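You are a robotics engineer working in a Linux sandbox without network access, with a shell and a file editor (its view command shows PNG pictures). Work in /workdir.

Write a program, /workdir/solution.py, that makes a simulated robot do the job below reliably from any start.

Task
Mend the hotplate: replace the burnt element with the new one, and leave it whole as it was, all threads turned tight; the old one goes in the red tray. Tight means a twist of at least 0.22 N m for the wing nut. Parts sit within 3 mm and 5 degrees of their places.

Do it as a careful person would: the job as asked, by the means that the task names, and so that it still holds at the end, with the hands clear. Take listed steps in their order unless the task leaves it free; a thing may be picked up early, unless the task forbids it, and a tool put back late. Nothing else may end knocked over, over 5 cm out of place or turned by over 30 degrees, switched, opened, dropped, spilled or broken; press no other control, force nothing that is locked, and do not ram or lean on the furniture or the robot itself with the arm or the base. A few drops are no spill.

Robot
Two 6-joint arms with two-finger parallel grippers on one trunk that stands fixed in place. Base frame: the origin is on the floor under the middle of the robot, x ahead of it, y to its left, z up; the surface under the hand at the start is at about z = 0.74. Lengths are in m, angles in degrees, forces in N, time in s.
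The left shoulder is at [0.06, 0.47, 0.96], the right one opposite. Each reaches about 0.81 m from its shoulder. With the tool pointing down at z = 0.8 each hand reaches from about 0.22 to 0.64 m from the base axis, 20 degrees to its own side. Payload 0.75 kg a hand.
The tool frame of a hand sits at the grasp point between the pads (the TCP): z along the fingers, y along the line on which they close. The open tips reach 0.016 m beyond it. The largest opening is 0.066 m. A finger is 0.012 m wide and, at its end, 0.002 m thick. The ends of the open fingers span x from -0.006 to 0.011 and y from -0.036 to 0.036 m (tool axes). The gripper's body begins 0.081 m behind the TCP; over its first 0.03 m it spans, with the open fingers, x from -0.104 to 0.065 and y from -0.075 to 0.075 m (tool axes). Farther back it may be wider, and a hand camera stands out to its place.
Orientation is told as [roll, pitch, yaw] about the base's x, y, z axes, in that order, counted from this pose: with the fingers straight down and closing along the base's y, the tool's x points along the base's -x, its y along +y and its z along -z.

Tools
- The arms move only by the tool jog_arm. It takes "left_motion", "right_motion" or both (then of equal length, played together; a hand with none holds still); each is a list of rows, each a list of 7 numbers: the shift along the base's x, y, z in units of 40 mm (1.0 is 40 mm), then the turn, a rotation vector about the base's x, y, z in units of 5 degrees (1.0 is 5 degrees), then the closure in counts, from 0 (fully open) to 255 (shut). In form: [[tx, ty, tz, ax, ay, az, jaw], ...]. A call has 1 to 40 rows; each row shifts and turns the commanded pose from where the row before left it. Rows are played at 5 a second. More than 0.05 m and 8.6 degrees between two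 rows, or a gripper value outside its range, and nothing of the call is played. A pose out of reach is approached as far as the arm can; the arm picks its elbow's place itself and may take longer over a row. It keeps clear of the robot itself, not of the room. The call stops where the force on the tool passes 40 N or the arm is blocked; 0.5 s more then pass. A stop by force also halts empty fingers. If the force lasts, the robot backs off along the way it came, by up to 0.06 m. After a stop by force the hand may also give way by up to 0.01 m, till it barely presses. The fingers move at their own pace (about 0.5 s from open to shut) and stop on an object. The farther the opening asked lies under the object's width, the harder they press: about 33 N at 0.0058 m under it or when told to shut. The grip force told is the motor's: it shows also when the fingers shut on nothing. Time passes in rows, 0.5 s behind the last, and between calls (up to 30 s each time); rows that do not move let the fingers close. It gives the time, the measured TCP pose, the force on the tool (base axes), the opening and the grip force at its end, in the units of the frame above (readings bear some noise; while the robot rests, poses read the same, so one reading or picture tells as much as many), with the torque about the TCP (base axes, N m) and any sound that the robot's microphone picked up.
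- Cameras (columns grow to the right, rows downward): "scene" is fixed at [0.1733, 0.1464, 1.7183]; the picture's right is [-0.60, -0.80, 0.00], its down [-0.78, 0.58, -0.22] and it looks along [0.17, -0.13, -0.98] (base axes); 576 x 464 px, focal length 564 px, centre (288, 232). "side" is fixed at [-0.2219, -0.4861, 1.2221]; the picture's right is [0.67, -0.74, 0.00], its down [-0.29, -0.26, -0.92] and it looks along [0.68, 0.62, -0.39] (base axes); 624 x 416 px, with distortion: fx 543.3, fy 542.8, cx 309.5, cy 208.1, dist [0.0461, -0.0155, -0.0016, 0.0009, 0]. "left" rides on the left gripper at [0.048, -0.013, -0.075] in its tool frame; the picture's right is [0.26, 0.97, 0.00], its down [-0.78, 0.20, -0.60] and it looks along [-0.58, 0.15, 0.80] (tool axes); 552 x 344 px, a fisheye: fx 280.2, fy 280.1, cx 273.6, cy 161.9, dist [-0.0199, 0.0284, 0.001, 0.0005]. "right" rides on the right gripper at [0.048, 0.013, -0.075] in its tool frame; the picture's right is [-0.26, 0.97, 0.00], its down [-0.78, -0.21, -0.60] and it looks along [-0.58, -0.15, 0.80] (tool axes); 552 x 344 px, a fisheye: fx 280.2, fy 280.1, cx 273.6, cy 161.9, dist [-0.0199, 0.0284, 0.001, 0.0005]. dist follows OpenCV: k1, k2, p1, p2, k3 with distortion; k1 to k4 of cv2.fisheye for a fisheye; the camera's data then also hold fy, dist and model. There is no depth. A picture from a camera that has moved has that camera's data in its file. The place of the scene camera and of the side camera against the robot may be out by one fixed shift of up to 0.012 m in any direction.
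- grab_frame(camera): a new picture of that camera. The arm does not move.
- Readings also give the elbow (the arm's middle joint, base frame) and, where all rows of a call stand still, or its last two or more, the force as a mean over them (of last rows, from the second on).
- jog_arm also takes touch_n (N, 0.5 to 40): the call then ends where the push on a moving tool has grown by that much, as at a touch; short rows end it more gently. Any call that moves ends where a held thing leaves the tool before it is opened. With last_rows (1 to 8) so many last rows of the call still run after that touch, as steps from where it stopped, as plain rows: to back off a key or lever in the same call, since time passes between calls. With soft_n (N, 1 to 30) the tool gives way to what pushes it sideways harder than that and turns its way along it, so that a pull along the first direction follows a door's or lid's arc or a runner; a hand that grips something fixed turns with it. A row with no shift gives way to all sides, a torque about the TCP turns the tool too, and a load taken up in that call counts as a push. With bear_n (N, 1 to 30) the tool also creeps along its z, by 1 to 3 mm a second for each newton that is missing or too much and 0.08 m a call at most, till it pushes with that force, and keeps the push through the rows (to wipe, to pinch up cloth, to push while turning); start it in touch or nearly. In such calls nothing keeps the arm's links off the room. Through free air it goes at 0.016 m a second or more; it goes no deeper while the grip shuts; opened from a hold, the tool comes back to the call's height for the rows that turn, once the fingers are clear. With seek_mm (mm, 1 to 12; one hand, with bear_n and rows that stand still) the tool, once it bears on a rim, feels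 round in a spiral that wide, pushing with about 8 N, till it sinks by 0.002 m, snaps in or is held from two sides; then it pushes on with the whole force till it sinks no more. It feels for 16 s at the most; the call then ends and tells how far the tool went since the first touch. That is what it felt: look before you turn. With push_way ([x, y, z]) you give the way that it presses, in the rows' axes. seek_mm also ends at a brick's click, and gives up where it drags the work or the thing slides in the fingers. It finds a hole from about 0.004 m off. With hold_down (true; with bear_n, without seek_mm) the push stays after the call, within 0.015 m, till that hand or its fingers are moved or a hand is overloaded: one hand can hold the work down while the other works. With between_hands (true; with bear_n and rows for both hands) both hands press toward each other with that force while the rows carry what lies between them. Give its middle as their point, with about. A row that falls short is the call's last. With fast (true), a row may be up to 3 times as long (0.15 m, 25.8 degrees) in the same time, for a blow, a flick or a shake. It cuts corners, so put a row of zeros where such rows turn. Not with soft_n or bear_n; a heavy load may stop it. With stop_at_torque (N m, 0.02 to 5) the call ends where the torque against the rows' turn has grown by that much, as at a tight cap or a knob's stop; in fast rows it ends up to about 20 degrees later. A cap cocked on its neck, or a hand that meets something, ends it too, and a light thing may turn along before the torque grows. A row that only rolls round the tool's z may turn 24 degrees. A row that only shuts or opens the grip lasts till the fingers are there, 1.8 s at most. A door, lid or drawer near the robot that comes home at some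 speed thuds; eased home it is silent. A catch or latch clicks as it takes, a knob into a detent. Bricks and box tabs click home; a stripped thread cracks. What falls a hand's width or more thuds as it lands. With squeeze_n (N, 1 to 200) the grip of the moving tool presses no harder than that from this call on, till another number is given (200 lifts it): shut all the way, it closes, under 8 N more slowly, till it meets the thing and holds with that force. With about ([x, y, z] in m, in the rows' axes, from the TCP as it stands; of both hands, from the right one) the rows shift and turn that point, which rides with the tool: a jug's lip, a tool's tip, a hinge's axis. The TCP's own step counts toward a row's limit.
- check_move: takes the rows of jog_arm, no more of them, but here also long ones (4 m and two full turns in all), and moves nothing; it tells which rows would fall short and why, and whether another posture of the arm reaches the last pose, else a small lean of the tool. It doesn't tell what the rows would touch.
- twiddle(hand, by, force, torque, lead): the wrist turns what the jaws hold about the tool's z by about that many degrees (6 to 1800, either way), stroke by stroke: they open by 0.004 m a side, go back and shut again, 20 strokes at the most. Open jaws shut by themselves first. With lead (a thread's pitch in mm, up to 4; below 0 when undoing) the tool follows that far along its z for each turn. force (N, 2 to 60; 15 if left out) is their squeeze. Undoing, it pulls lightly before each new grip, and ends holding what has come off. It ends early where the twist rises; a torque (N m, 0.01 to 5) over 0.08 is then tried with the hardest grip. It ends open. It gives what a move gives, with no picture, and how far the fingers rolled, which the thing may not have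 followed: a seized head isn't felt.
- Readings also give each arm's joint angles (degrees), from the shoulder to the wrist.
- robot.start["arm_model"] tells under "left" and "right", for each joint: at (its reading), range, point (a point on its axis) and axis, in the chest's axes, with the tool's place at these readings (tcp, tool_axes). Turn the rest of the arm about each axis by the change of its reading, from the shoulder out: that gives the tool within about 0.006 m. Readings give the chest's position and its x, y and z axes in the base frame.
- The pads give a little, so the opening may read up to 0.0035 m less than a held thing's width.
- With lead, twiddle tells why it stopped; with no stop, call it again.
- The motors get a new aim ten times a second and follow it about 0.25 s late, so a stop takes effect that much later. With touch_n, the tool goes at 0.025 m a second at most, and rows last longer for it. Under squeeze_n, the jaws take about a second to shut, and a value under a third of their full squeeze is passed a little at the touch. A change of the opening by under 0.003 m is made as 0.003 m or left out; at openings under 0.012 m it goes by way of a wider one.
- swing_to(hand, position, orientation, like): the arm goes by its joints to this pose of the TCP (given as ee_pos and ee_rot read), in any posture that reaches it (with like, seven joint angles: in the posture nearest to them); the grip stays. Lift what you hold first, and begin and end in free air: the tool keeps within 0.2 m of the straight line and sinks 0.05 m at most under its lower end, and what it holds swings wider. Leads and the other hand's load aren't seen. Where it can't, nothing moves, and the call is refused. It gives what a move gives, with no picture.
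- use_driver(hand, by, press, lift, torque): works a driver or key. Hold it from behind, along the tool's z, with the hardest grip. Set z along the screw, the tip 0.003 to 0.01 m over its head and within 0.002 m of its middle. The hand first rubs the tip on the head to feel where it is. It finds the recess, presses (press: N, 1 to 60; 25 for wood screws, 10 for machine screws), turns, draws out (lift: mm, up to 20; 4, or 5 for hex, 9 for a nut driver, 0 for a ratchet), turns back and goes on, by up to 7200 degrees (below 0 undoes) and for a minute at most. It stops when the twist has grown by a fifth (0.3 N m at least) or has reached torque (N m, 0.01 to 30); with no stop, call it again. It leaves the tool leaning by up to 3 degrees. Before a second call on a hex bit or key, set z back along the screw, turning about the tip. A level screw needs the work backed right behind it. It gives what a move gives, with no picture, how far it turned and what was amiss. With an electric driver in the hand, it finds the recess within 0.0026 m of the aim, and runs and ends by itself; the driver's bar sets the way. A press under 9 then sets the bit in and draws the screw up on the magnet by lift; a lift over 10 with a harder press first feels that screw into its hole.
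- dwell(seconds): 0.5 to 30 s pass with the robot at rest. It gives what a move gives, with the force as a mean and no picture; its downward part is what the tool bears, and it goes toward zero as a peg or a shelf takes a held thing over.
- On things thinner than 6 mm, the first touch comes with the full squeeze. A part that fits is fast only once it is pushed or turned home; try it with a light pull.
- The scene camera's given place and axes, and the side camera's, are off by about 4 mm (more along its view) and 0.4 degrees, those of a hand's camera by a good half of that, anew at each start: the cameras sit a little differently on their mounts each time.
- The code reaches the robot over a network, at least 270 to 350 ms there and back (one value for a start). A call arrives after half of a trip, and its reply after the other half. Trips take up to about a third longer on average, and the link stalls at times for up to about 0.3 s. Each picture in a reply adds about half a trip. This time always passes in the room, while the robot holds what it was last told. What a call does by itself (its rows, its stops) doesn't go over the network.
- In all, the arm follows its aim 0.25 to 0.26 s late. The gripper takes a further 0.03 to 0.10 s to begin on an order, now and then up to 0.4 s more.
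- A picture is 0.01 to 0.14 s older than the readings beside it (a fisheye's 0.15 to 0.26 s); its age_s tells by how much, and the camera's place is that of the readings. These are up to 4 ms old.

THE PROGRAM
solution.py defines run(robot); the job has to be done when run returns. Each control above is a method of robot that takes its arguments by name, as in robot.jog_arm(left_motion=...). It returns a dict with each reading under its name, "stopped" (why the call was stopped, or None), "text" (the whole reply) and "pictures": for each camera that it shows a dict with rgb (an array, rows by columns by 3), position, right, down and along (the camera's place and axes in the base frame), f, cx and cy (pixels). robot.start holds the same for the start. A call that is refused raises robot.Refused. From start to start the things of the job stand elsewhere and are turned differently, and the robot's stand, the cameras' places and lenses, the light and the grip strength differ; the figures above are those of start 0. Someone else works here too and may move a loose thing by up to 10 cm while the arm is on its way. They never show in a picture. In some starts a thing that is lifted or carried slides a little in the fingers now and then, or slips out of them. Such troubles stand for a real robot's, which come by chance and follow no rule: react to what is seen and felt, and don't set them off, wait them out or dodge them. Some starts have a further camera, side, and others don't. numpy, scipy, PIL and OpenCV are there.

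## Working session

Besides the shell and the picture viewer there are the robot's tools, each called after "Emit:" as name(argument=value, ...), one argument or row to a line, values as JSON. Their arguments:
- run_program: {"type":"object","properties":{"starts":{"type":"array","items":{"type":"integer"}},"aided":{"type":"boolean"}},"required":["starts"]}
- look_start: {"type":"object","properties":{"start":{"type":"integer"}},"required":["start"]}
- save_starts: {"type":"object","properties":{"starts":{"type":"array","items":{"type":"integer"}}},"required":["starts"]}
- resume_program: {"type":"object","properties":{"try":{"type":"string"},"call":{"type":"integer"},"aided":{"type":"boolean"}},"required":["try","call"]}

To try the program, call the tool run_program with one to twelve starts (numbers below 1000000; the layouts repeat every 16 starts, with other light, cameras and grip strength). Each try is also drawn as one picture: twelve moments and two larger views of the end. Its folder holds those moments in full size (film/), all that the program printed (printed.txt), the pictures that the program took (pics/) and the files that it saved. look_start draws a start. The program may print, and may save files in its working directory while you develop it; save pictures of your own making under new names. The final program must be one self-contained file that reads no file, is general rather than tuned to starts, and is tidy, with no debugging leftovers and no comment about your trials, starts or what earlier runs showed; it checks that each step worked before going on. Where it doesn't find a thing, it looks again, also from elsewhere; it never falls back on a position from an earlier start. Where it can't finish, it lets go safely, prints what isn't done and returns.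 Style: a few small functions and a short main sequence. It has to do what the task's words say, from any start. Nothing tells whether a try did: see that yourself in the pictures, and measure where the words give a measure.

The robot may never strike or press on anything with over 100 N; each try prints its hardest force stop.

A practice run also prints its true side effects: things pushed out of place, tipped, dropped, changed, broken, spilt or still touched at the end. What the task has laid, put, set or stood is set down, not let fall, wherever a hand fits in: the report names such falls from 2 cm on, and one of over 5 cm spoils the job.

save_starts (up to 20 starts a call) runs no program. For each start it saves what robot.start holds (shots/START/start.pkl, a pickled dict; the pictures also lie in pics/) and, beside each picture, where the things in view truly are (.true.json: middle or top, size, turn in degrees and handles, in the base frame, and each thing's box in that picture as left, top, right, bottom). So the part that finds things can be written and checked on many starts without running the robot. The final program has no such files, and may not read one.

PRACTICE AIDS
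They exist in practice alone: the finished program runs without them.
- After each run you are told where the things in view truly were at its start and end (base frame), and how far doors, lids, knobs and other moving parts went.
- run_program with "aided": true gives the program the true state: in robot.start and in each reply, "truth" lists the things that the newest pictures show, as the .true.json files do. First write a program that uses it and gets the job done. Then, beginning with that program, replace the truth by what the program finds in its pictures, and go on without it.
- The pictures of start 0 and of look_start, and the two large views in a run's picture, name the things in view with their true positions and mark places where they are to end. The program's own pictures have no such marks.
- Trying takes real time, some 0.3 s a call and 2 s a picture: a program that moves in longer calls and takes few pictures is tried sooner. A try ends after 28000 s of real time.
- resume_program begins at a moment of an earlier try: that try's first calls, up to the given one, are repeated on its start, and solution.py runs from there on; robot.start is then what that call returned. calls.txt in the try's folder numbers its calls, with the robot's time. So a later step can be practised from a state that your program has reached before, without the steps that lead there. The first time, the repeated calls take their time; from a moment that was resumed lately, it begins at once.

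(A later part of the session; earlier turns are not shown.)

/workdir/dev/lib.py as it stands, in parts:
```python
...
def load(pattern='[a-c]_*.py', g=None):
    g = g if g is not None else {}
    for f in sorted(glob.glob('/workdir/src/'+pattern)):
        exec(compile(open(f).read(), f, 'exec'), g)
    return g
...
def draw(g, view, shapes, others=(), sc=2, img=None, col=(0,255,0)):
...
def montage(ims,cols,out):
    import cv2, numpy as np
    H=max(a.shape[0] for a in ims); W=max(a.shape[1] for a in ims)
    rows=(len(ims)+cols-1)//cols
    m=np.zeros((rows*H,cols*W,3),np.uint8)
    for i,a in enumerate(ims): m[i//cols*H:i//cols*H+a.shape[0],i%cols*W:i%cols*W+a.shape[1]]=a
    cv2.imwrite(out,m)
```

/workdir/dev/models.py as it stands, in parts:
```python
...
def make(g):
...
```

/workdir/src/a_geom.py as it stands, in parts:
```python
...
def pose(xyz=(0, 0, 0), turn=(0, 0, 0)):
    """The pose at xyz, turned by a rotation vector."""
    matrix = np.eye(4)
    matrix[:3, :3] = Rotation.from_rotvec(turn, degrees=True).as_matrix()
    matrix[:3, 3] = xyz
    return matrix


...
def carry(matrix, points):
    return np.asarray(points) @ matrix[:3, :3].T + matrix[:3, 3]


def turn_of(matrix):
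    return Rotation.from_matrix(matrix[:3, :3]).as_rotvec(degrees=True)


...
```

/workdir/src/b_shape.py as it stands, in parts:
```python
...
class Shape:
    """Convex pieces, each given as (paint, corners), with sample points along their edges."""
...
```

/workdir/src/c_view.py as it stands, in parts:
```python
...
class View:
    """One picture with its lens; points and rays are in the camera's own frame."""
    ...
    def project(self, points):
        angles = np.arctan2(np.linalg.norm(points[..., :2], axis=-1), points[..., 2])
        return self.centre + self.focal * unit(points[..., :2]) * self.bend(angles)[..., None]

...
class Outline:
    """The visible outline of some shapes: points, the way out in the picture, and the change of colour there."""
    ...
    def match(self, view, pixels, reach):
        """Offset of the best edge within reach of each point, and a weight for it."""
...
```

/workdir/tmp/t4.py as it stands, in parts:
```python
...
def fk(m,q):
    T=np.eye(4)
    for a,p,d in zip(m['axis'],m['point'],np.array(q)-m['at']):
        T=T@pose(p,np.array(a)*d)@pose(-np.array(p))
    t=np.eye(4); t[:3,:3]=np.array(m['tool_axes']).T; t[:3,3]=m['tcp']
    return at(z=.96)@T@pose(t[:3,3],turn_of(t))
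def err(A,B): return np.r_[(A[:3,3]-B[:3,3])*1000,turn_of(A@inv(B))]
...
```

```bash
cd /workdir; cat > dev/calib.py <<'E'
# multi-view measuring of model sizes
import sys; sys.path.insert(0,'/workdir/dev')
from lib import *; import models
load(g=globals())
from scipy.spatial import cKDTree
np.set_printoptions(precision=2,suppress=True,linewidth=200)
def bary(shape):
    C=[np.asarray(c,float)*MM for _,c in shape.pieces]; off=np.cumsum([0]+[len(c) for c in C]); out=[]
    for p,w,k in zip(shape.points,shape.ways,shape.piece):
        d=C[k]-p; t=d@w; on=np.nonzero(np.linalg.norm(d-np.outer(t,w),axis=1)<1e-7)[0]
        i=on[t[on].argmin()]; j=on[t[on].argmax()]; out.append((off[k]+i,off[k]+j,-t[i]/(t[j]-t[i])))
    return np.array(out)
def pts(pieces,b):
    C=np.vstack([np.asarray(c,float)*MM for _,c in pieces]); t=b[:,2:]
    return C[b[:,0].astype(int)]*(1-t)+C[b[:,1].astype(int)]*t
def refine(build,P,names,obs,reach,slack=[.02]*3+[5]*3,spacing=1.5,sig=3.0):
    """obs: list of dict(view, place, others, group). build(P)->pieces"""
    shape=Shape(build(P),spacing); b=bary(shape); tree=cKDTree(shape.points)
    dP=[(pts(build({**P,n:P[n]+0.01}),b)-shape.points)/0.01 for n in names]
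    groups=sorted({o.get('group',i) for i,o in enumerate(obs)}); N=len(names)+6*len(groups)
    rows=[];rs=[];ws=[]
    for i,o in enumerate(obs):
        v=o['view']; pl=o['place']; sh=o.get('shift',np.eye(4))
        ol=Outline(v,[(shape,pl@sh)],o['others'],most=3000)
        if len(ol.points)<5: continue
        idx=tree.query(carry(inv(pl@sh),ol.points))[1]; px=v.project(ol.points); miss,w=ol.match(v,px,reach)
        J=np.zeros((len(px),N)); g=len(names)+6*groups.index(o.get('group',i))
        for k,d in enumerate(dP): J[:,k]=np.sum((v.project(ol.points+0.01*d[idx]@(pl@sh)[:3,:3].T)-px)*ol.across,1)/0.01*sig
        for k in range(6):
            e=np.eye(6)[k]*slack[k]*1e-3
            J[:,g+k]=np.sum((v.project(carry(pl@pose(e[:3],e[3:])@inv(pl),ol.points))-px)*ol.across,1)/1e-3
        rows.append(J);rs.append(miss);ws.append(w)
    J=np.vstack(rows);r=np.concatenate(rs);w=np.concatenate(ws);x=np.zeros(N)
    for sc in (1,0.7,0.5,0.4):
        t=w/(1+((r-J@x)/(sc*reach))**2)
        H=J.T@(t[:,None]*J)+np.eye(N); x=np.linalg.solve(H,J.T@(t*r))
    for k,n in enumerate(names): P[n]+=x[k]*sig
    for i,o in enumerate(obs):
        g=len(names)+6*groups.index(o.get('group',i)); e=x[g:g+6]*slack; o['place']=o['place']@pose(e[:3],e[3:])
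    sd=np.sqrt(np.diag(np.linalg.inv(H)))[:len(names)]*sig
    print('reach',reach,'n',len(r),'med',np.median(np.abs((r-J@x)[w>.15])),'in',np.mean((np.abs(r-J@x)<1)&(w>.15)))
    return dict(zip(names,sd))
def rd(r,s):
    T=np.eye(4); T[:3,:3]=Rotation.from_euler('xyz',r[s+'_ee_rot'],degrees=True).as_matrix(); T=T@DOWN; T[:3,3]=r[s+'_ee_pos']; return T
E
cat > tmp/t5.py <<'E'
import sys; sys.path.insert(0,'dev')
from calib import *
P,M=models.make(globals())
P.update(fx0=5,fx1=-5,fx2=17,fx3=-21,ft=1,fy=19,fyi=0)
def fb(P): return M['finger'](P)
MIR=np.diag([1,-1,1,1.])
obs=[]
def add(pic,r,side,grp):
    v=View(pic); tool=inv(v.told)@rd(r,side); w=r[side+'_grip_width']
    if grp in tools: tool=tools[grp]
    else: tools[grp]=tool
    blk=Shape([('finger',box((-30,30),(-4,30),(-70,-36)))])
    for s in (np.eye(4),MIR):
        obs.append(dict(view=v,place=tool,shift=s@at(y=w/2),group=grp,blk=blk,others=[],told=tool))
tools={}
for st in (1,3,14):
    LOG,AM,TR=pickle.load(open(f'runs/003_start{st}/log.pkl','rb'))
    for e in LOG:
        if e['tag']=='jaw' and e['jaw']<200: add(e['pic'],e['r'],'left',f'L{st}')
for s in range(16):
    d=pickle.load(open(f'shots/{s}/start.pkl','rb'))
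    for h in ('left','right'): add(d['pictures'][h],d,h,f'{h[0].upper()}{s}')
names=['fx0','fx1','fx2','fx3','ft','fy','fyi']
for reach in (14,12,10,8,6,4,3,2,2,2,2):
    for o in obs: o['others']=[(o['blk'],o['place']@o['shift'])]
    sd=refine(fb,P,names,obs,reach,slack=[.002]*3+[.2]*3)
    # keep the mean mount at the told one
    D=np.array([ (inv(o['told'])@o['place'])[:3,3] for o in obs[::2] if o['group'] not in ('L1','L3','L14')])
    print({n:round(P[n],2) for n in names},D.mean(0)*1000,D.std(0)*1000)
seen=set()
for o in obs:
    if o['group'] not in seen: seen.add(o['group']); d=inv(o['told'])@o['place']; print(o['group'],d[:3,3]*1000,turn_of(d))
sh=Shape(fb(P))
ims=[]
for i in (0,4,6,48+2):
    im=None
    for o in obs[i:i+2]: im=draw(globals(),o['view'],[(sh,o['place']@o['shift'])],o['others'],1.5,im)
    ims.append(im[80:])
montage(ims,2,'tmp/a.png')
E
python3 tmp/t5.py
```

```text
reach 14 n 5892 med 0.41254705011209625 in 0.6138832315003394
{'fx0': np.float64(8.28), 'fx1': np.float64(-1.13), 'fx2': np.float64(20.56), 'fx3': np.float64(-21.54), 'ft': np.float64(2.06), 'fy': np.float64(19.85), 'fyi': np.float64(4.36)} [ 0.13  0.05 -0.13] [1.78 1.39 2.93]
reach 12 n 5633 med 0.14170006536161445 in 0.9405290253861175
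{'fx0': np.float64(8.23), 'fx1': np.float64(-1.61), 'fx2': np.float64(19.99), 'fx3': np.float64(-22.4), 'ft': np.float64(2.26), 'fy': np.float64(26.22), 'fyi': np.float64(5.72)} [0.06 0.04 0.42] [2.06 1.66 2.78]
reach 10 n 5476 med 0.10535958238260817 in 0.9607377647918188
{'fx0': np.float64(8.34), 'fx1': np.float64(-1.54), 'fx2': np.float64(20.52), 'fx3': np.float64(-21.9), 'ft': np.float64(1.87), 'fy': np.float64(25.05), 'fyi': np.float64(5.49)} [0.09 0.03 0.3 ] [2.06 1.8  2.97]
reach 8 n 5375 med 0.09630204210715233 in 0.9631627906976744
{'fx0': np.float64(8.37), 'fx1': np.float64(-1.53), 'fx2': np.float64(20.46), 'fx3': np.float64(-21.84), 'ft': np.float64(1.78), 'fy': np.float64(25.31), 'fyi': np.float64(5.45)} [0.09 0.03 0.27] [2.05 1.81 2.98]
reach 6 n 5374 med 0.0941589417775126 in 0.9639002605135839
{'fx0': np.float64(8.37), 'fx1': np.float64(-1.53), 'fx2': np.float64(20.39), 'fx3': np.float64(-21.84), 'ft': np.float64(1.75), 'fy': np.float64(25.57), 'fyi': np.float64(5.45)} [0.09 0.03 0.26] [2.05 1.81 2.97]
reach 4 n 5426 med 0.09214852887213132 in 0.964061924069296
{'fx0': np.float64(8.38), 'fx1': np.float64(-1.53), 'fx2': np.float64(20.33), 'fx3': np.float64(-21.87), 'ft': np.float64(1.74), 'fy': np.float64(25.75), 'fyi': np.float64(5.46)} [0.09 0.03 0.24] [2.04 1.81 2.97]
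reach 3 n 5422 med 0.0921827733208574 in 0.9651420140169679
{'fx0': np.float64(8.38), 'fx1': np.float64(-1.53), 'fx2': np.float64(20.29), 'fx3': np.float64(-21.88), 'ft': np.float64(1.74), 'fy': np.float64(25.86), 'fyi': np.float64(5.47)} [0.09 0.03 0.24] [2.04 1.82 2.97]
reach 2 n 5417 med 0.08980409469750855 in 0.9647406313457634
{'fx0': np.float64(8.38), 'fx1': np.float64(-1.53), 'fx2': np.float64(20.27), 'fx3': np.float64(-21.88), 'ft': np.float64(1.74), 'fy': np.float64(25.91), 'fyi': np.float64(5.47)} [0.09 0.03 0.24] [2.04 1.82 2.97]
reach 2 n 5416 med 0.08909225529447448 in 0.9645494830132939
{'fx0': np.float64(8.39), 'fx1': np.float64(-1.53), 'fx2': np.float64(20.25), 'fx3': np.float64(-21.89), 'ft': np.float64(1.74), 'fy': np.float64(25.99), 'fyi': np.float64(5.47)} [0.09 0.03 0.24] [2.04 1.82 2.97]
reach 2 n 5409 med 0.08934758651436739 in 0.9645036051026068
{'fx0': np.float64(8.39), 'fx1': np.float64(-1.53), 'fx2': np.float64(20.23), 'fx3': np.float64(-21.88), 'ft': np.float64(1.74), 'fy': np.float64(26.03), 'fyi': np.float64(5.47)} [0.09 0.03 0.24] [2.04 1.82 2.97]
reach 2 n 5407 med 0.08900588369907692 in 0.9648603661919734
{'fx0': np.float64(8.39), 'fx1': np.float64(-1.53), 'fx2': np.float64(20.22), 'fx3': np.float64(-21.87), 'ft': np.float64(1.74), 'fy': np.float64(26.08), 'fyi': np.float64(5.46)} [0.09 0.03 0.24] [2.04 1.82 2.96]
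L1 [-3.68  0.11  0.54] [ 0.29 -0.29  0.19]
L3 [ 3.13  2.18 -0.69] [-0.18  0.27  0.5 ]
L14 [ 2.37 -1.5   0.03] [ 0.36  0.09 -0.03]
L0 [-0.08 -4.15 -3.46] [ 0.36 -0.07 -0.07]
R0 [-1.52  0.47 -0.93] [-0.06 -0.1  -0.13]
R1 [-2.41  1.39  5.6 ] [ 0.13  0.17 -0.04]
L2 [-0.01 -0.2   1.06] [ 0.27 -0.24  0.08]
R2 [ 3.78  0.91 -4.36] [0.02 0.29 0.01]
R3 [-0.77 -1.24  1.67] [-0.02  0.    0.02]
L4 [0.94 0.51 0.89] [ 0.18 -0.25  0.22]
R4 [ 1.26 -2.77 -1.15] [-0.04  0.14 -0.02]
L5 [0.43 0.76 0.73] [0.18 0.07 0.07]
R5 [ 0.98 -2.33  0.8 ] [ 0.04 -0.15 -0.06]
L6 [ 2.32 -1.19 -5.79] [ 0.22 -0.02  0.13]
R6 [-2.19 -0.89  3.08] [ 0.21 -0.14 -0.07]
L7 [ 1.69 -0.41 -1.48] [0.2  0.07 0.1 ]
R7 [-1.82 -0.2   2.82] [-0.02 -0.11 -0.24]
L8 [-2.65 -0.79  1.89] [0.28 0.04 0.05]
R8 [1.05 0.53 3.63] [ 0.1   0.08 -0.02]
L9 [-0.89 -0.53 -0.36] [ 0.05 -0.17  0.02]
R9 [-2.04 -0.72  0.85] [-0.15 -0.36 -0.1 ]
L10 [ 4.01  0.44 -0.92] [ 0.41 -0.1   0.09]
R10 [ 2.34  4.65 -5.27] [ 0.01 -0.11  0.22]
L11 [ 3.28  0.89 -3.44] [ 0.18  0.14 -0.08]
R11 [1.68 0.96 0.13] [-0.12 -0.19 -0.16]
L12 [-1.43  0.61  1.76] [ 0.3  -0.35  0.07]
R12 [-2.46  2.46  5.3 ] [ 0.02  0.02 -0.26]
L13 [-0.3   0.02  3.45] [-0.15  0.13  0.21]
R13 [-4.48 -2.29  3.45] [ 0.08  0.01 -0.09]
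R14 [ 0.64  2.25 -1.89] [-0.02  0.05 -0.14]
L15 [ 1.03 -1.82  2.25] [-0.   -0.    0.05]
R15 [ 0.18  3.62 -3.37] [ 0.05 -0.09 -0.1 ]
```

View /workdir/tmp/a.png

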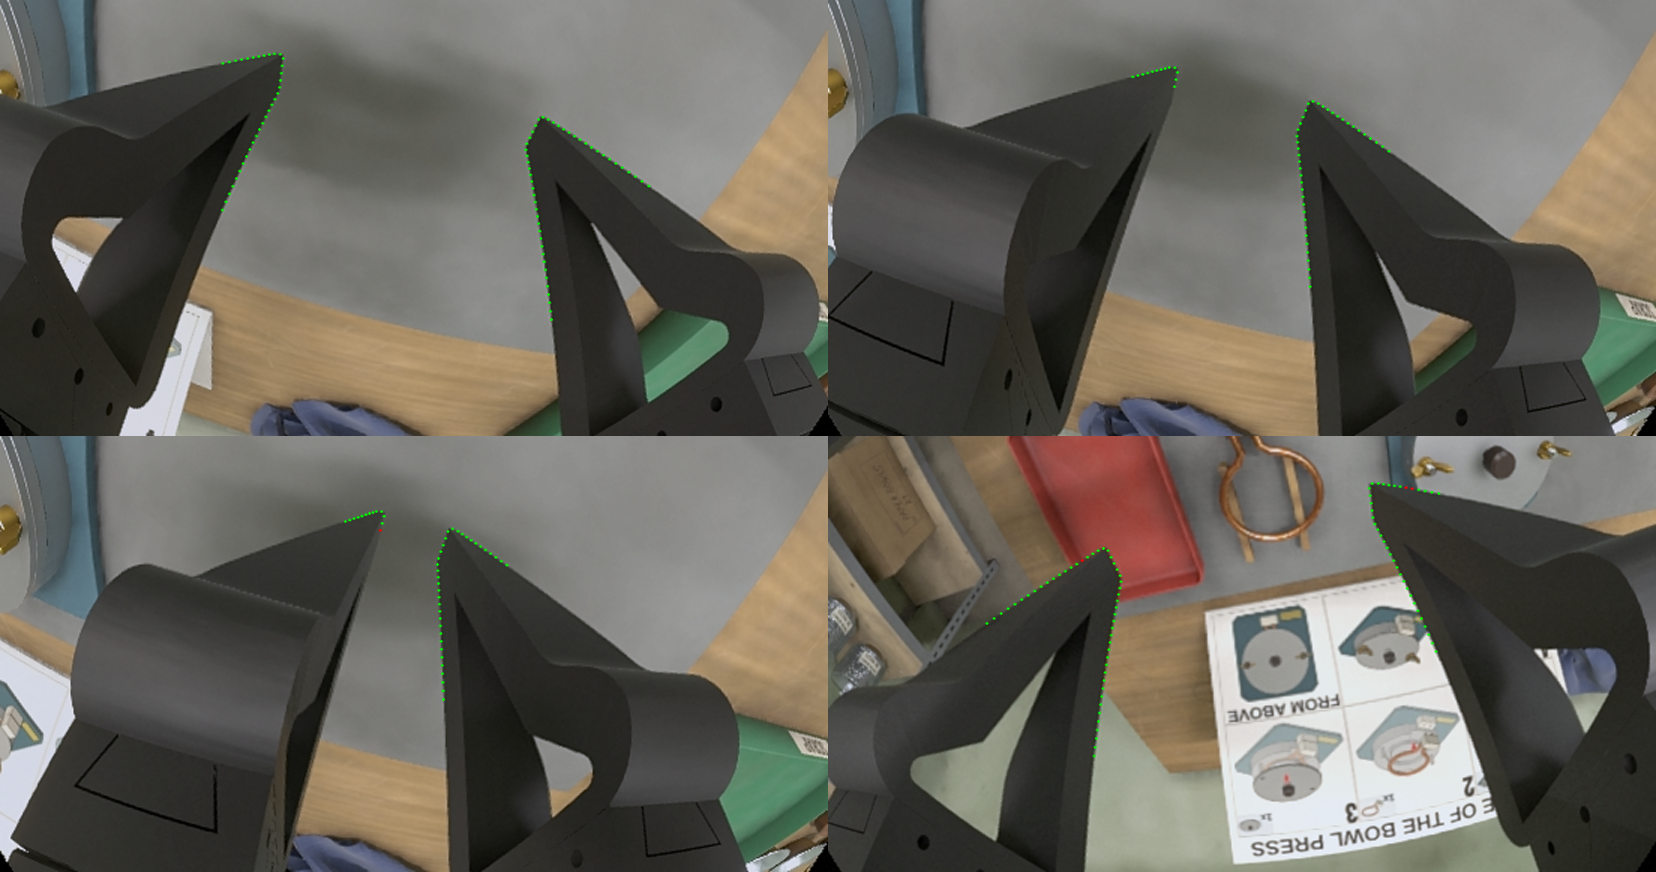

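```bash
cd /workdir; cat >> dev/calib.py <<'E'
FP=[(8.4,0,16),(-1.5,0,16),(8.4,1.75,16),(-1.5,1.75,16),(20.2,5.5,-42),(-21.9,5.5,-42),(20.2,26,-42),(-21.9,26,-42)]
FING=Shape([('finger',FP)]); BLK=Shape([('finger',box((-26,25),(3,31),(-70,-37)))]); MIR=np.diag([1,-1,1,1.])
def fingers(tool,w): return [(FING,tool@s@at(y=w/2)) for s in (np.eye(4),MIR)],[(BLK,tool@s@at(y=w/2)) for s in (np.eye(4),MIR)]
def mountcal(pic,r,side):
    v=View(pic); tool=inv(v.told)@rd(r,side); f,b=fingers(tool,r[side+'_grip_width'])
    m,s,c=fit(v,f,b,tool,[.002,.002,.003,.2,.2,.2],(20,12,6,3,2,2)); return m@tool,s
E
cat > tmp/t6.py <<'E'
import sys; sys.path.insert(0,'dev')
from calib import *
P,M=models.make(globals())
P.update(lx0=-118,lx1=-96,ly0=26,ly1=78,sx0=-114,px0=-113,px1=-91,br=78)
def build(P):
    n=M['nut'](P)
    return M['base'](P)+M['cover'](P)+M['element'](P,'scorched','soot')[:2]+M['element'](P,'scorched','soot')[-1:]+[(a,np.array(c)+[0,y,43]) for y in (-68,68) for a,c in n]
obs=[]; sh=Shape(build(P),1.5)
for st in (1,3,14):
    LOG,AM,TR=pickle.load(open(f'runs/003_start{st}/log.pkl','rb'))
    c=[t for t in TR if t['name']=='plate cover'][0]['centre']; H=at(c[0],c[1],.752)
    e=[e for e in LOG if e['tag']=='jaw'][0]; tool,s=mountcal(e['pic'],e['r'],'left'); print(st,s,inv(tool)[:3,3])
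    dR=np.eye(4)
    for e in LOG:
        if 'pic' in e and e['tag'] in ('view','roll','nut','small'):
            v=View(e['pic']); f,b=fingers(tool,.066); read=rd(e['r'],'left')
            g=dR@read; g[:3,3]=read[:3,3]
            W=tool@inv(g)@H
            m,s,c=fit(v,[(sh,W)],f+b,tool,[.01]*3+[4]*3,(30,24,16,10,6,3,2)); 
            true=H@inv(m@W)@tool; dR=pose(turn=turn_of(true@inv(read)))
            if s>0.35: obs.append(dict(view=v,place=m@W,others=f+b,e=e,H=H,tool=tool,st=st))
            else: print('bad',st,e['tag'],s)
names=[n for n in P if n[0]!='f' and n not in ('by','R','tr','ez','lg','kx','ka','pz0')]
for reach in (6,5,4,3,3,2,2,2): sd=refine(build,P,names,obs,reach)
print({n:(round(float(P[n]),2),round(float(sd[n]),2)) for n in names})
for o in obs:
    read=rd(o['e']['r'],'left'); o['true']=true=o['H']@inv(o['place'])@o['tool']
    print(o['st'],o['e']['tag'],np.array(o['e']['r']['left_joint angles']).round(),(true[:3,3]-read[:3,3])*1000,turn_of(true@inv(read)))
pickle.dump((P,[{k:o[k] for k in ('e','H','tool','st','true','place')} for o in obs]),open('tmp/cal1.pkl','wb'))
sh=Shape(build(P),1.5)
montage([draw(globals(),o['view'],[(sh,o['place'])],o['others'],1.6) for o in [obs[i] for i in (2,3,4,5)]],2,'tmp/a.png')
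E
python3 tmp/t6.py
```

```text
1 1.0 [ 0.05 -0.01 -0.08]
3 1.0 [ 0.04 -0.01 -0.07]
14 1.0 [ 0.05 -0.01 -0.08]
reach 6 n 63689 med 0.26397358999062315 in 0.7997927428598345
reach 5 n 64038 med 0.2464885083806757 in 0.8287266935257191
reach 4 n 63387 med 0.2370459487568145 in 0.8397305441178791
reach 3 n 63199 med 0.22540591874726407 in 0.8446177945853574
reach 3 n 63371 med 0.2236461517274135 in 0.8478641649966073
reach 2 n 63154 med 0.2138556266305795 in 0.8528359248820344
reach 2 n 62808 med 0.21206560588650278 in 0.8529168258820532
reach 2 n 62796 med 0.2122208784901614 in 0.8532868335562774
{'bx0': (-128.27, 0.04), 'bx1': (87.76, 0.05), 'bc': (14.77, 0.04), 'bz': (8.23, 0.05), 'lx0': (-116.39, 0.04), 'lx1': (-96.05, 0.03), 'ly0': (28.92, 0.04), 'ly1': (81.33, 0.04), 'sx0': (-114.89, 0.05), 'sx1': (-92.47, 0.1), 'sy': (21.65, 0.04), 'sz': (29.45, 0.2), 'br': (66.8, 0.12), 'cr': (79.77, 0.01), 'cz': (42.48, 0.05), 'kr': (13.9, 0.02), 'kz0': (53.95, 0.06), 'kz1': (69.17, 0.06), 'kr2': (10.71, 0.22), 'kz2': (72.41, 0.17), 'nr': (6.85, 0.38), 'px0': (-112.98, 0.04), 'px1': (-91.86, 0.04), 'py': (18.63, 0.02), 'pz1': (51.92, 0.06), 'hr': (7.87, 0.02), 'hz': (9.81, 0.09), 'wt': (1.66, 0.02), 'w1': (-1.25, 0.09), 'w2x': (17.97, 0.09), 'w2z': (9.88, 0.13), 'w3x': (18.35, 0.13), 'w3z': (11.77, 1.57), 'w4x': (18.83, 0.03), 'w4z': (20.65, 0.08), 'w5x': (12.33, 0.09), 'w5z': (20.98, 0.1), 'w6z': (12.34, 0.14), 'stz': (58.95, 0.12), 'str2': (2.5, 0.06)}
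1 view [60.  9.  0. 98. -0. 73. 60.] [-6.83  0.12  2.19] [-3.16  3.89  1.61]
1 view [ 58.  16.   0. 104.  -0.  60.  58.] [-4.68 -0.19  1.98] [-2.98  3.43  2.64]
1 view [ 57.  16.   0. 115.  -0.  50.  58.] [-3.79 -1.12  2.52] [-2.63  3.38  3.67]
1 view [ 72.  13.   0. 125. -38.  41. 100.] [-4.33  7.59 -2.71] [-1.22  3.4   4.35]
1 view [ 35.  12.   0. 121.  32.  53. -27.] [ 5.59 -3.84  6.49] [-3.92  1.47  3.74]
1 view [ 33.  30.   0.  92.  14.  80. -62.] [ 0.2  -3.76  4.19] [-5.2   1.87  3.05]
1 view [ 41.  14.   0.  98.   1.  70. -49.] [-3.06 -0.88  1.75] [-4.53  2.8   2.2 ]
1 view [ 54.  33.   0.  66.  -1.  82. 144.] [-3.87 -0.45  2.67] [-3.49  3.97  0.99]
1 roll [ 47.  22.   0.  94.  -1.  67. 137.] [-3.28 -0.46  1.91] [-3.95  3.32  2.45]
1 roll [47. 21.  0. 95. -1. 66. 97.] [-3.39 -0.68  1.81] [-3.84  3.19  2.44]
1 roll [46. 21.  0. 95. -0. 65. 56.] [-3.04 -0.61  2.14] [-3.74  3.14  2.52]
1 roll [46. 21.  0. 95.  0. 65. 16.] [-2.62 -0.33  2.13] [-3.99  3.14  2.44]
1 roll [ 46.  21.   0.  95.   1.  66. -25.] [-2.67 -0.49  2.31] [-4.04  3.06  2.45]
1 roll [ 46.  21.   0.  95.   1.  67. -64.] [-2.62 -0.85  2.16] [-4.21  3.04  2.35]
1 roll [  46.   21.    0.   94.    0.   68. -104.] [-2.68 -0.79  1.97] [-4.37  3.15  2.26]
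1 nut [ 39.  24.   0.  99.   1.  58. -82.] [-1.43  0.07  1.37] [-4.44  2.42  2.96]
1 nut [ 39.  24.   0. 100.   1.  57. -22.] [-1.54 -0.21  1.69] [-4.06  2.37  3.06]
1 nut [ 39.  24.   0. 100.   0.  56.  18.] [-1.64 -0.48  1.99] [-3.72  2.4   3.21]
1 nut [ 40.  24.   0. 100.  -1.  56.  70.] [-1.63 -0.32  1.13] [-3.69  2.41  3.15]
1 small [40. 22.  0. 98. -0. 61. 40.] [-2.15 -0.75  1.34] [-3.92  2.47  2.79]
1 small [ 38.  23.   0. 100.   0.  57.  38.] [-1.55 -0.77  1.45] [-3.88  2.28  2.92]
1 small [35. 22.  0. 97.  1. 61. 35.] [-1.35 -0.96  1.56] [-4.16  2.16  2.73]
1 small [38. 21.  0. 92.  1. 67. 38.] [-2.37 -0.89  1.69] [-4.34  2.4   2.25]
1 small [39. 22.  0. 99.  1. 58. 39.] [-1.69 -0.72  1.5 ] [-3.83  2.33  2.95]
1 small [38. 22.  0. 98.  1. 60. 37.] [-1.79 -1.03  2.01] [-3.92  2.27  2.87]
1 small [ 40.  23.   0. 102.  -0.  54.  40.] [-1.42 -0.37  1.35] [-3.68  2.33  3.21]
1 small [37. 23.  0. 96.  0. 63. 36.] [-1.95 -1.09  1.53] [-4.11  2.24  2.7 ]
1 small [39. 22.  0. 96. -2. 61. 39.] [-2.15 -0.39  1.28] [-3.95  2.35  2.69]
1 small [40. 24.  0. 99. -2. 59. 39.] [-2.24 -0.91  1.06] [-3.85  2.45  2.91]
3 view [ 56.   2.   0. 107.  -0.  71.  56.] [-0.19 -4.21 -1.37] [ 0.49 -3.07 -2.12]
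3 view [ 54.  10.   0. 113.  -0.  56.  54.] [ 0.11 -5.   -1.57] [ 0.38 -2.65 -2.68]
3 view [ 53.  10.   0. 124.  -0.  47.  53.] [-0.11 -6.04 -0.88] [ 0.44 -2.12 -2.81]
3 view [ 68.   6.   0. 135. -41.  37. 101.] [ -3.49 -11.4    0.68] [-0.03 -1.66 -3.27]
3 view [ 27.   9.   0. 127.  31.  54. -34.] [-1.93 -0.09 -4.91] [ 1.09 -1.87 -2.75]
3 view [ 27.  26.   0.  99.  12.  78. -68.] [ 0.08  0.66 -4.98] [ 0.86 -1.83 -2.39]
3 view [ 35.   9.   0. 106.   2.  67. -55.] [ 1.33 -2.13 -1.7 ] [ 0.9  -2.07 -2.21]
3 view [ 51.  24.   0.  81.  -1.  75. 141.] [ 0.13 -5.36 -1.8 ] [ 1.35 -2.59 -1.94]
3 roll [ 42.  15.   0. 104.  -1.  63. 132.] [ 1.09 -3.63 -1.54] [ 1.27 -2.22 -2.42]
3 roll [ 42.  15.   0. 104.  -1.  63.  92.] [ 1.11 -4.22 -1.37] [ 1.28 -2.48 -2.44]
3 roll [ 41.  15.   0. 104.  -0.  62.  51.] [ 1.08 -3.8  -1.19] [ 1.12 -2.52 -2.39]
3 roll [ 41.  15.   0. 104.   0.  62.  11.] [ 1.41 -3.88 -1.36] [ 0.91 -2.28 -2.3 ]
3 roll [ 41.  15.   0. 104.   1.  63. -30.] [ 1.31 -3.56 -1.45] [ 0.77 -2.12 -2.38]
3 roll [ 41.  15.   0. 104.   1.  64. -70.] [ 1.46 -3.44 -1.55] [ 0.72 -1.95 -2.36]
3 roll [  40.   15.    0.  103.    1.   64. -110.] [ 1.16 -3.28 -2.02] [ 0.81 -1.89 -2.35]
3 nut [ 34.  19.   0. 107.   1.  55. -87.] [ 1.12 -3.1  -2.16] [ 0.82 -1.62 -2.6 ]
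3 nut [ 34.  19.   0. 108.   1.  53. -28.] [ 0.69 -3.26 -1.82] [ 0.9  -1.99 -2.74]
3 nut [ 34.  19.   0. 108.   1.  53.  13.] [ 0.78 -3.83 -1.41] [ 1.14 -2.12 -2.67]
3 nut [ 34.  19.   0. 108.  -1.  53.  64.] [ 0.79 -3.82 -1.4 ] [ 1.45 -2.23 -2.64]
3 small [ 34.  17.   0. 106.  -0.  59.  35.] [ 0.88 -3.43 -1.33] [ 1.34 -2.29 -2.59]
3 small [ 32.  18.   0. 108.   0.  54.  32.] [ 0.97 -3.53 -1.67] [ 1.28 -2.3  -2.69]
3 small [ 30.  18.   0. 104.   1.  58.  29.] [ 0.96 -2.78 -1.39] [ 1.43 -2.31 -2.49]
3 small [ 32.  16.   0. 100.   1.  64.  32.] [ 0.96 -2.9  -1.12] [ 1.45 -2.52 -2.26]
3 small [ 33.  17.   0. 107.   1.  54.  33.] [ 0.66 -3.75 -1.52] [ 1.32 -2.21 -2.55]
3 small [ 32.  17.   0. 106.   1.  58.  31.] [ 1.04 -3.16 -1.63] [ 1.38 -2.39 -2.6 ]
3 small [ 34.  19.   0. 110.  -0.  51.  34.] [ 0.51 -4.55 -1.59] [ 1.34 -2.12 -2.71]
3 small [ 31.  18.   0. 103.   1.  61.  31.] [ 1.13 -2.97 -1.46] [ 1.42 -2.36 -2.49]
3 small [ 33.  18.   0. 104.  -2.  57.  33.] [ 1.13 -3.52 -1.32] [ 1.33 -2.31 -2.54]
3 small [ 34.  20.   0. 106.  -2.  56.  34.] [ 1.35 -3.87 -1.26] [ 1.3  -2.3  -2.62]
14 view [ 44.  -0.   0. 109.  -0.  71.  44.] [-5.35 -0.5  -1.22] [-2.8   2.26  1.35]
14 view [ 42.   9.   0. 114.  -0.  57.  42.] [-3.36  0.73 -0.92] [-2.48  1.93  2.27]
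14 view [ 41.   9.   0. 124.  -1.  47.  41.] [-2.44  0.91 -0.15] [-2.05  2.06  3.22]
14 view [ 54.   4.   0. 139. -44.  31.  91.] [-2.35  9.88 -3.66] [-0.57  1.83  4.01]
14 view [ 16.  13.   0. 121.  27.  59. -41.] [ 4.91 -2.14  4.13] [-3.72  0.22  3.19]
14 view [ 18.  30.   0.  92.   9.  82. -74.] [ 0.68 -1.91  1.74] [-4.77  1.06  2.62]
14 view [ 25.  12.   0. 102.   1.  68. -65.] [-1.64 -0.13  0.04] [-4.17  1.57  1.83]
14 view [ 42.  25.   0.  81.  -1.  76. 131.] [-2.82  0.3  -0.74] [-2.62  2.74  1.1 ]
14 roll [ 32.  18.   0. 100.  -1.  65. 122.] [-2.15  0.47 -0.26] [-3.34  2.13  2.04]
14 roll [ 32.  17.   0. 101.  -1.  64.  82.] [-2.09  0.45 -0.29] [-3.13  1.92  2.1 ]
14 roll [ 31.  17.   0. 101.  -1.  63.  42.] [-1.97  0.31  0.03] [-3.21  1.83  2.14]
14 roll [ 31.  17.   0. 101.  -0.  63.   1.] [-1.48  0.27  0.01] [-3.35  1.83  2.15]
14 roll [ 31.  17.   0. 101.   1.  63. -40.] [-1.11  0.35  0.19] [-3.61  1.93  2.06]
14 roll [ 30.  17.   0. 101.   1.  64. -80.] [-0.96  0.34  0.09] [-3.88  2.08  1.96]
14 roll [  30.   17.    0.  100.    1.   65. -120.] [-1.47  0.49  0.05] [-3.92  2.15  1.98]
14 nut [ 24.  22.   0. 102.   1.  57. -97.] [-0.37  1.79 -0.14] [-3.92  1.52  2.49]
14 nut [ 24.  22.   0. 103.   1.  55. -37.] [-0.57  1.74 -0.12] [-3.64  1.35  2.66]
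14 nut [ 24.  22.   0. 103.   0.  55.   4.] [-0.87  1.05  0.39] [-3.19  1.23  2.63]
14 nut [ 25.  22.   0. 103.  -1.  55.  55.] [-0.89  1.02 -0.26] [-2.96  1.39  2.73]
14 small [ 25.  20.   0. 101.  -1.  60.  25.] [-1.31  0.49 -0.04] [-3.36  1.33  2.26]
14 small [ 23.  21.   0. 102.   0.  56.  23.] [-0.51  0.97 -0.09] [-3.24  1.19  2.47]
14 small [21. 21.  0. 98.  0. 61. 20.] [-0.8   0.43 -0.16] [-3.65  1.05  2.15]
14 small [23. 20.  0. 94.  1. 67. 23.] [-1.26  0.06  0.06] [-3.57  1.16  1.84]
14 small [ 24.  21.   0. 102.   1.  57.  24.] [-0.81  0.82  0.04] [-3.25  1.13  2.41]
14 small [ 23.  20.   0. 101.   1.  59.  22.] [-0.66  0.39 -0.26] [-3.53  1.15  2.27]
14 small [ 24.  21.   0. 105.  -0.  52.  25.] [-0.75  1.3  -0.44] [-3.03  1.18  2.73]
14 small [22. 21.  0. 98.  0. 63. 22.] [-1.13  0.27 -0.01] [-3.53  1.05  2.11]
14 small [24. 21.  0. 99. -2. 59. 24.] [-1.19  1.04 -0.26] [-3.35  1.15  2.2 ]
14 small [ 25.  22.   0. 101.  -2.  57.  24.] [-1.53  1.16 -0.57] [-3.17  1.28  2.4 ]
```

View /workdir/tmp/a.png

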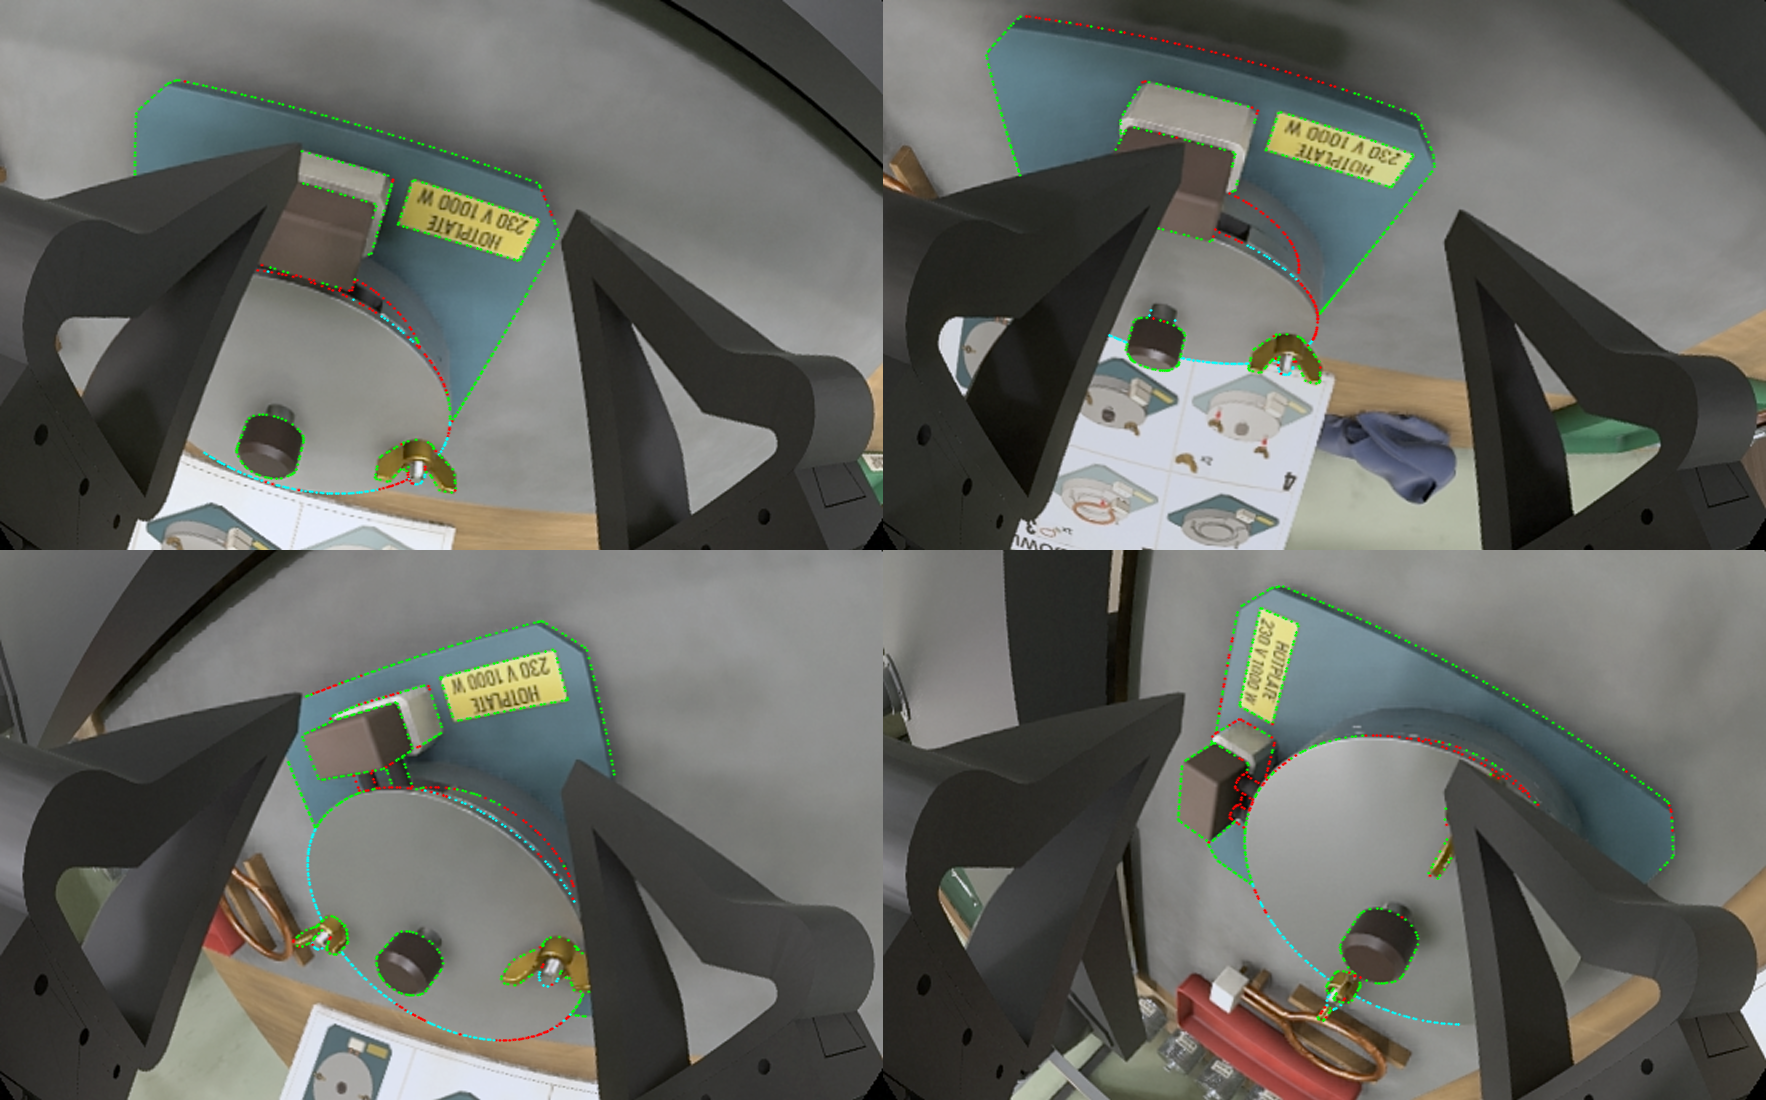

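```bash
cd /workdir; cat > tmp/t7.py <<'E'
import sys; sys.path.insert(0,'dev'); sys.path.insert(0,'tmp')
from calib import *
from t4 import fk,err,ik
P,obs=pickle.load(open('tmp/cal1.pkl','rb'))
for st in (1,3,14):
    LOG,AM,TR=pickle.load(open(f'runs/003_start{st}/log.pkl','rb'))
    O=[o for o in obs if o['st']==st]; m=AM['left']
    A=[];b=[];Q=[]
    for o in O:
        q=np.array(o['e']['r']['left_joint angles']); read=rd(o['e']['r'],'left'); F=fk(m,q)
        J=np.column_stack([err(fk(m,q+0.01*np.eye(7)[j]),F)/0.01 for j in (0,1,3,4,5,6)])
        A.append(np.c_[J,np.eye(6)[:,:3]]); b.append(err(o['true'],read)); Q.append(np.linalg.solve(J,b[-1]))
    W=np.tile([1,1,1,2,2,2],len(O)); A=np.vstack(A); b=np.concatenate(b)
    for cols in (6,9):
        x=np.linalg.lstsq(A[:,:cols]*W[:,None],b*W,rcond=None)[0]; r=(b-A[:,:cols]@x).reshape(-1,6)
        print(st,x,'rms',r.std(0),'max',abs(r).max(0))
    if st==1:
        for o,q in list(zip(O,Q))[:19]: print(np.array(o['e']['r']['left_joint angles']).round(),q)
E
python3 tmp/t7.py; cat > tmp/t8.py <<'E'
import sys; sys.path.insert(0,'dev')
from calib import *
P,M=models.make(globals()); P.update(pickle.load(open('tmp/cal1.pkl','rb'))[0]); P.update(pz0=30,pz1=52,tr=4,R=47.5,lg=10,kx=-50,ka=22,py=19)
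def build(P): return M['element'](P)
obs=[]; sh=Shape(build(P),1.5)
for st in (1,3,14):
    LOG,AM,TR=pickle.load(open(f'runs/003_start{st}/log.pkl','rb'))
    c=[t for t in TR if t['name']=='new element'][0]['centre']; H=at(c[0]+.031,c[1],.756-.018)
    d=pickle.load(open(f'shots/{st}/start.pkl','rb')); tool,s=mountcal(d['pictures']['right'],d,'right')
    dR=np.eye(4)
    for e in LOG:
        if 'pic' in e and e['tag'] in ('el',):
            v=View(e['pic']); f,b=fingers(tool,.066); read=rd(e['r'],'right')
            g=dR@read; g[:3,3]=read[:3,3]
            W=tool@inv(g)@H
            best=max([(lambda k,r:(r[1]*r[2],r[0]@k,r[1]))(k,fit(v,[(sh,k@W)],f+b,tool,[.01]*3+[4]*3,(16,10,6,3,2))) for k in [tool@pose(turn=(a,c,0))@inv(tool) for a in (-4,0,4) for c in (-4,0,4)]],key=lambda t:t[0])
            _,m,s=best
            true=H@inv(m@W)@tool; dR=pose(turn=turn_of(true@inv(read)))
            if s>0.35: obs.append(dict(view=v,place=m@W,others=f+b,e=e,H=H,tool=tool,st=st))
            else: print('bad',st,e['tag'],s)
names=['px0','px1','py','pz0','pz1','tr','lg','kx','ka']
for reach in (6,5,4,3,3,2,2,2): P['R']=51.5-P['tr']; sd=refine(build,P,names,obs,reach)
print({n:(round(float(P[n]),2),round(float(sd[n]),2)) for n in names})
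for o in obs:
    read=rd(o['e']['r'],'right'); o['true']=true=o['H']@inv(o['place'])@o['tool']
    print(o['st'],o['e']['tag'],np.array(o['e']['r']['right_joint angles']).round(),(true[:3,3]-read[:3,3])*1000,turn_of(true@inv(read)))
sh=Shape(build(P),1.5)
montage([draw(globals(),o['view'],[(sh,o['place'])],o['others'],2)[:560,250:850] for o in [obs[i] for i in (0,1,2,3,4,6)]],3,'tmp/a.png')
E
python3 tmp/t8.py
```

```text
1 [-1.9  -0.75  0.83  5.32 -0.73 -1.79] rms [0.77 0.78 0.62 0.18 0.13 0.14] max [2.06 2.44 1.27 0.52 0.47 0.5 ]
1 [-1.58  0.13 -0.67  5.35 -0.14 -1.48 -2.49  5.7  -0.33] rms [0.36 0.57 0.47 0.18 0.11 0.07] max [0.78 1.16 1.11 0.49 0.33 0.26]
[60.  9.  0. 98. -0. 73. 60.] [-1.66 -1.24  1.24  5.17 -0.79 -1.52]
[ 58.  16.   0. 104.  -0.  60.  58.] [-1.64 -0.95  1.01  5.19 -0.75 -1.57]
[ 57.  16.   0. 115.  -0.  50.  58.] [-1.76 -0.68  0.44  5.62 -0.17 -1.77]
[ 72.  13.   0. 125. -38.  41. 100.] [-1.39 -0.72  0.49  5.36 -0.31 -0.99]
[ 35.  12.   0. 121.  32.  53. -27.] [-2.24 -0.37  0.42  5.49  0.01 -2.54]
[ 33.  30.   0.  92.  14.  80. -62.] [-2.22 -0.8   1.19  5.43 -1.03 -2.53]
[ 41.  14.   0.  98.   1.  70. -49.] [-2.23 -0.97  1.13  5.6  -1.   -2.21]
[ 54.  33.   0.  66.  -1.  82. 144.] [-1.68 -0.94  1.02  5.29 -0.63 -1.57]
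[ 47.  22.   0.  94.  -1.  67. 137.] [-2.04 -0.85  0.88  5.57 -0.67 -1.97]
[47. 21.  0. 95. -1. 66. 97.] [-1.93 -0.82  0.86  5.44 -0.67 -1.85]
[46. 21.  0. 95. -0. 65. 56.] [-1.92 -0.78  0.76  5.36 -0.53 -1.76]
[46. 21.  0. 95.  0. 65. 16.] [-2.07 -0.86  0.93  5.55 -0.75 -2.07]
[ 46.  21.   0.  95.   1.  66. -25.] [-2.05 -0.91  1.    5.52 -0.84 -2.02]
[ 46.  21.   0.  95.   1.  67. -64.] [-2.07 -0.92  1.05  5.58 -0.99 -2.12]
[  46.   21.    0.   94.    0.   68. -104.] [-2.15 -0.95  1.11  5.74 -1.08 -2.28]
[ 39.  24.   0.  99.   1.  58. -82.] [-2.22 -0.84  1.18  5.86 -1.23 -2.45]
[ 39.  24.   0. 100.   1.  57. -22.] [-2.04 -0.74  0.94  5.56 -0.89 -2.07]
[ 39.  24.   0. 100.   0.  56.  18.] [-1.88 -0.63  0.64  5.32 -0.5  -1.67]
[ 40.  24.   0. 100.  -1.  56.  70.] [-1.89 -0.56  0.67  5.29 -0.64 -1.73]
3 [ 1.49  0.06  0.23 -2.62 -1.35  0.35] rms [0.39 0.91 0.25 0.32 0.24 0.12] max [1.74 2.61 0.63 0.89 0.51 0.51]
3 [ 0.85  0.34 -0.7  -2.63 -0.75 -0.28 -5.44 -1.29 -2.2 ] rms [0.31 0.31 0.27 0.25 0.23 0.07] max [1.11 0.71 0.65 0.61 0.49 0.2 ]
14 [-1.83 -0.32  0.53  4.34 -0.35 -1.78] rms [0.66 0.47 0.24 0.3  0.2  0.12] max [1.93 1.02 0.52 0.61 0.49 0.48]
14 [-1.32 -0.16 -0.05  4.36  0.05 -1.28  0.02  4.14 -1.56] rms [0.36 0.36 0.28 0.32 0.18 0.1 ] max [0.93 0.82 0.83 0.65 0.49 0.36]
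reach 6 n 14229 med 0.28928838688231917 in 0.8490406915454354
reach 5 n 14432 med 0.2643241464675527 in 0.8657843680709535
reach 4 n 14523 med 0.25447857888156517 in 0.8740618329546237
reach 3 n 14480 med 0.2484082326195467 in 0.879903314917127
reach 3 n 14465 med 0.2466767168642668 in 0.8801935706878673
reach 2 n 14486 med 0.2412408859252031 in 0.8800911224630678
reach 2 n 14498 med 0.2389382948342006 in 0.880190371085667
reach 2 n 14491 med 0.2393215421698897 in 0.877993237181699
{'px0': (-116.3, 0.07), 'px1': (-94.23, 0.08), 'py': (19.27, 0.03), 'pz0': (30.47, 0.11), 'pz1': (53.94, 0.09), 'tr': (3.91, 0.01), 'lg': (9.37, 0.02), 'kx': (-52.09, 0.08), 'ka': (20.42, 0.08)}
1 el [56. 23.  0. 89.  0. 67. 56.] [-3.52 -4.68  7.41] [-0.75  1.05  1.45]
1 el [59. 26.  0. 96.  0. 57. 59.] [-3.97 -4.91  5.18] [-0.91  0.95  1.5 ]
1 el [56. 29.  0. 94.  0. 57. 56.] [-3.33 -4.44  4.93] [-0.93  1.    1.45]
1 el [ 72.  26.   0. 110. -43.  44. 103.] [-2.17 -6.42  3.18] [-1.8  -0.32  0.62]
1 el [ 38.  30.   0.  97.  31.  69. -37.] [-2.38 -6.    5.63] [1.4  0.99 1.53]
1 el [ 44.  31.   0.  86.   7.  73. -58.] [-0.37 -7.77  6.62] [0.23 1.72 1.7 ]
1 el [  49.   36.    0.   75.    1.   71. -101.] [ 2.69 -7.6   5.26] [0.52 2.22 1.41]
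3 el [59. 32.  0. 74.  0. 73. 59.] [-4.57  3.45  5.16] [-0.82 -2.16  3.48]
3 el [62. 34.  0. 83. -0. 63. 62.] [-6.06  3.01  3.18] [-0.53 -2.03  3.76]
3 el [59. 37.  0. 79. -0. 63. 59.] [-5.02  3.35  2.64] [-0.72 -2.01  3.78]
3 el [ 74.  33.   0.  97. -40.  50. 100.] [-9.96  6.88  3.02] [-1.34 -1.77  4.29]
3 el [ 43.  35.   0.  88.  32.  70. -30.] [-5.18 -2.88 -1.27] [ 0.15 -2.49  3.26]
3 el [ 48.  38.   0.  74.   8.  78. -53.] [-1.4  -1.8   2.33] [-0.2  -1.87  3.45]
3 el [ 52.  45.   0.  59.   1.  79. -98.] [ 1.29 -0.47  3.22] [ 0.37 -1.33  3.14]
14 el [57. 49.  0. 43.  0. 87. 57.] [-4.74  0.33  7.94] [0.53 0.54 1.12]
14 el [60. 49.  0. 58.  0. 74. 60.] [-6.47  0.23  5.14] [0.55 0.57 1.04]
14 el [57. 52.  0. 51.  0. 76. 57.] [-5.26  0.36  5.31] [0.58 0.49 1.1 ]
14 el [ 70.  43.   0.  78. -35.  55.  89.] [-8.09 -0.72  2.24] [-0.23  0.39  0.87]
14 el [ 44.  49.   0.  61.  30.  81. -24.] [-3.04 -3.05  5.53] [ 1.67 -0.03  0.58]
14 el [ 48.  56.   0.  38.   8.  95. -52.] [-1.54 -3.87  5.82] [1.26 0.63 1.19]
14 el [ 50.  66.   0.  19.   4. 102. -69.] [-0.95 -2.74  5.87] [1.12 0.65 1.24]
```

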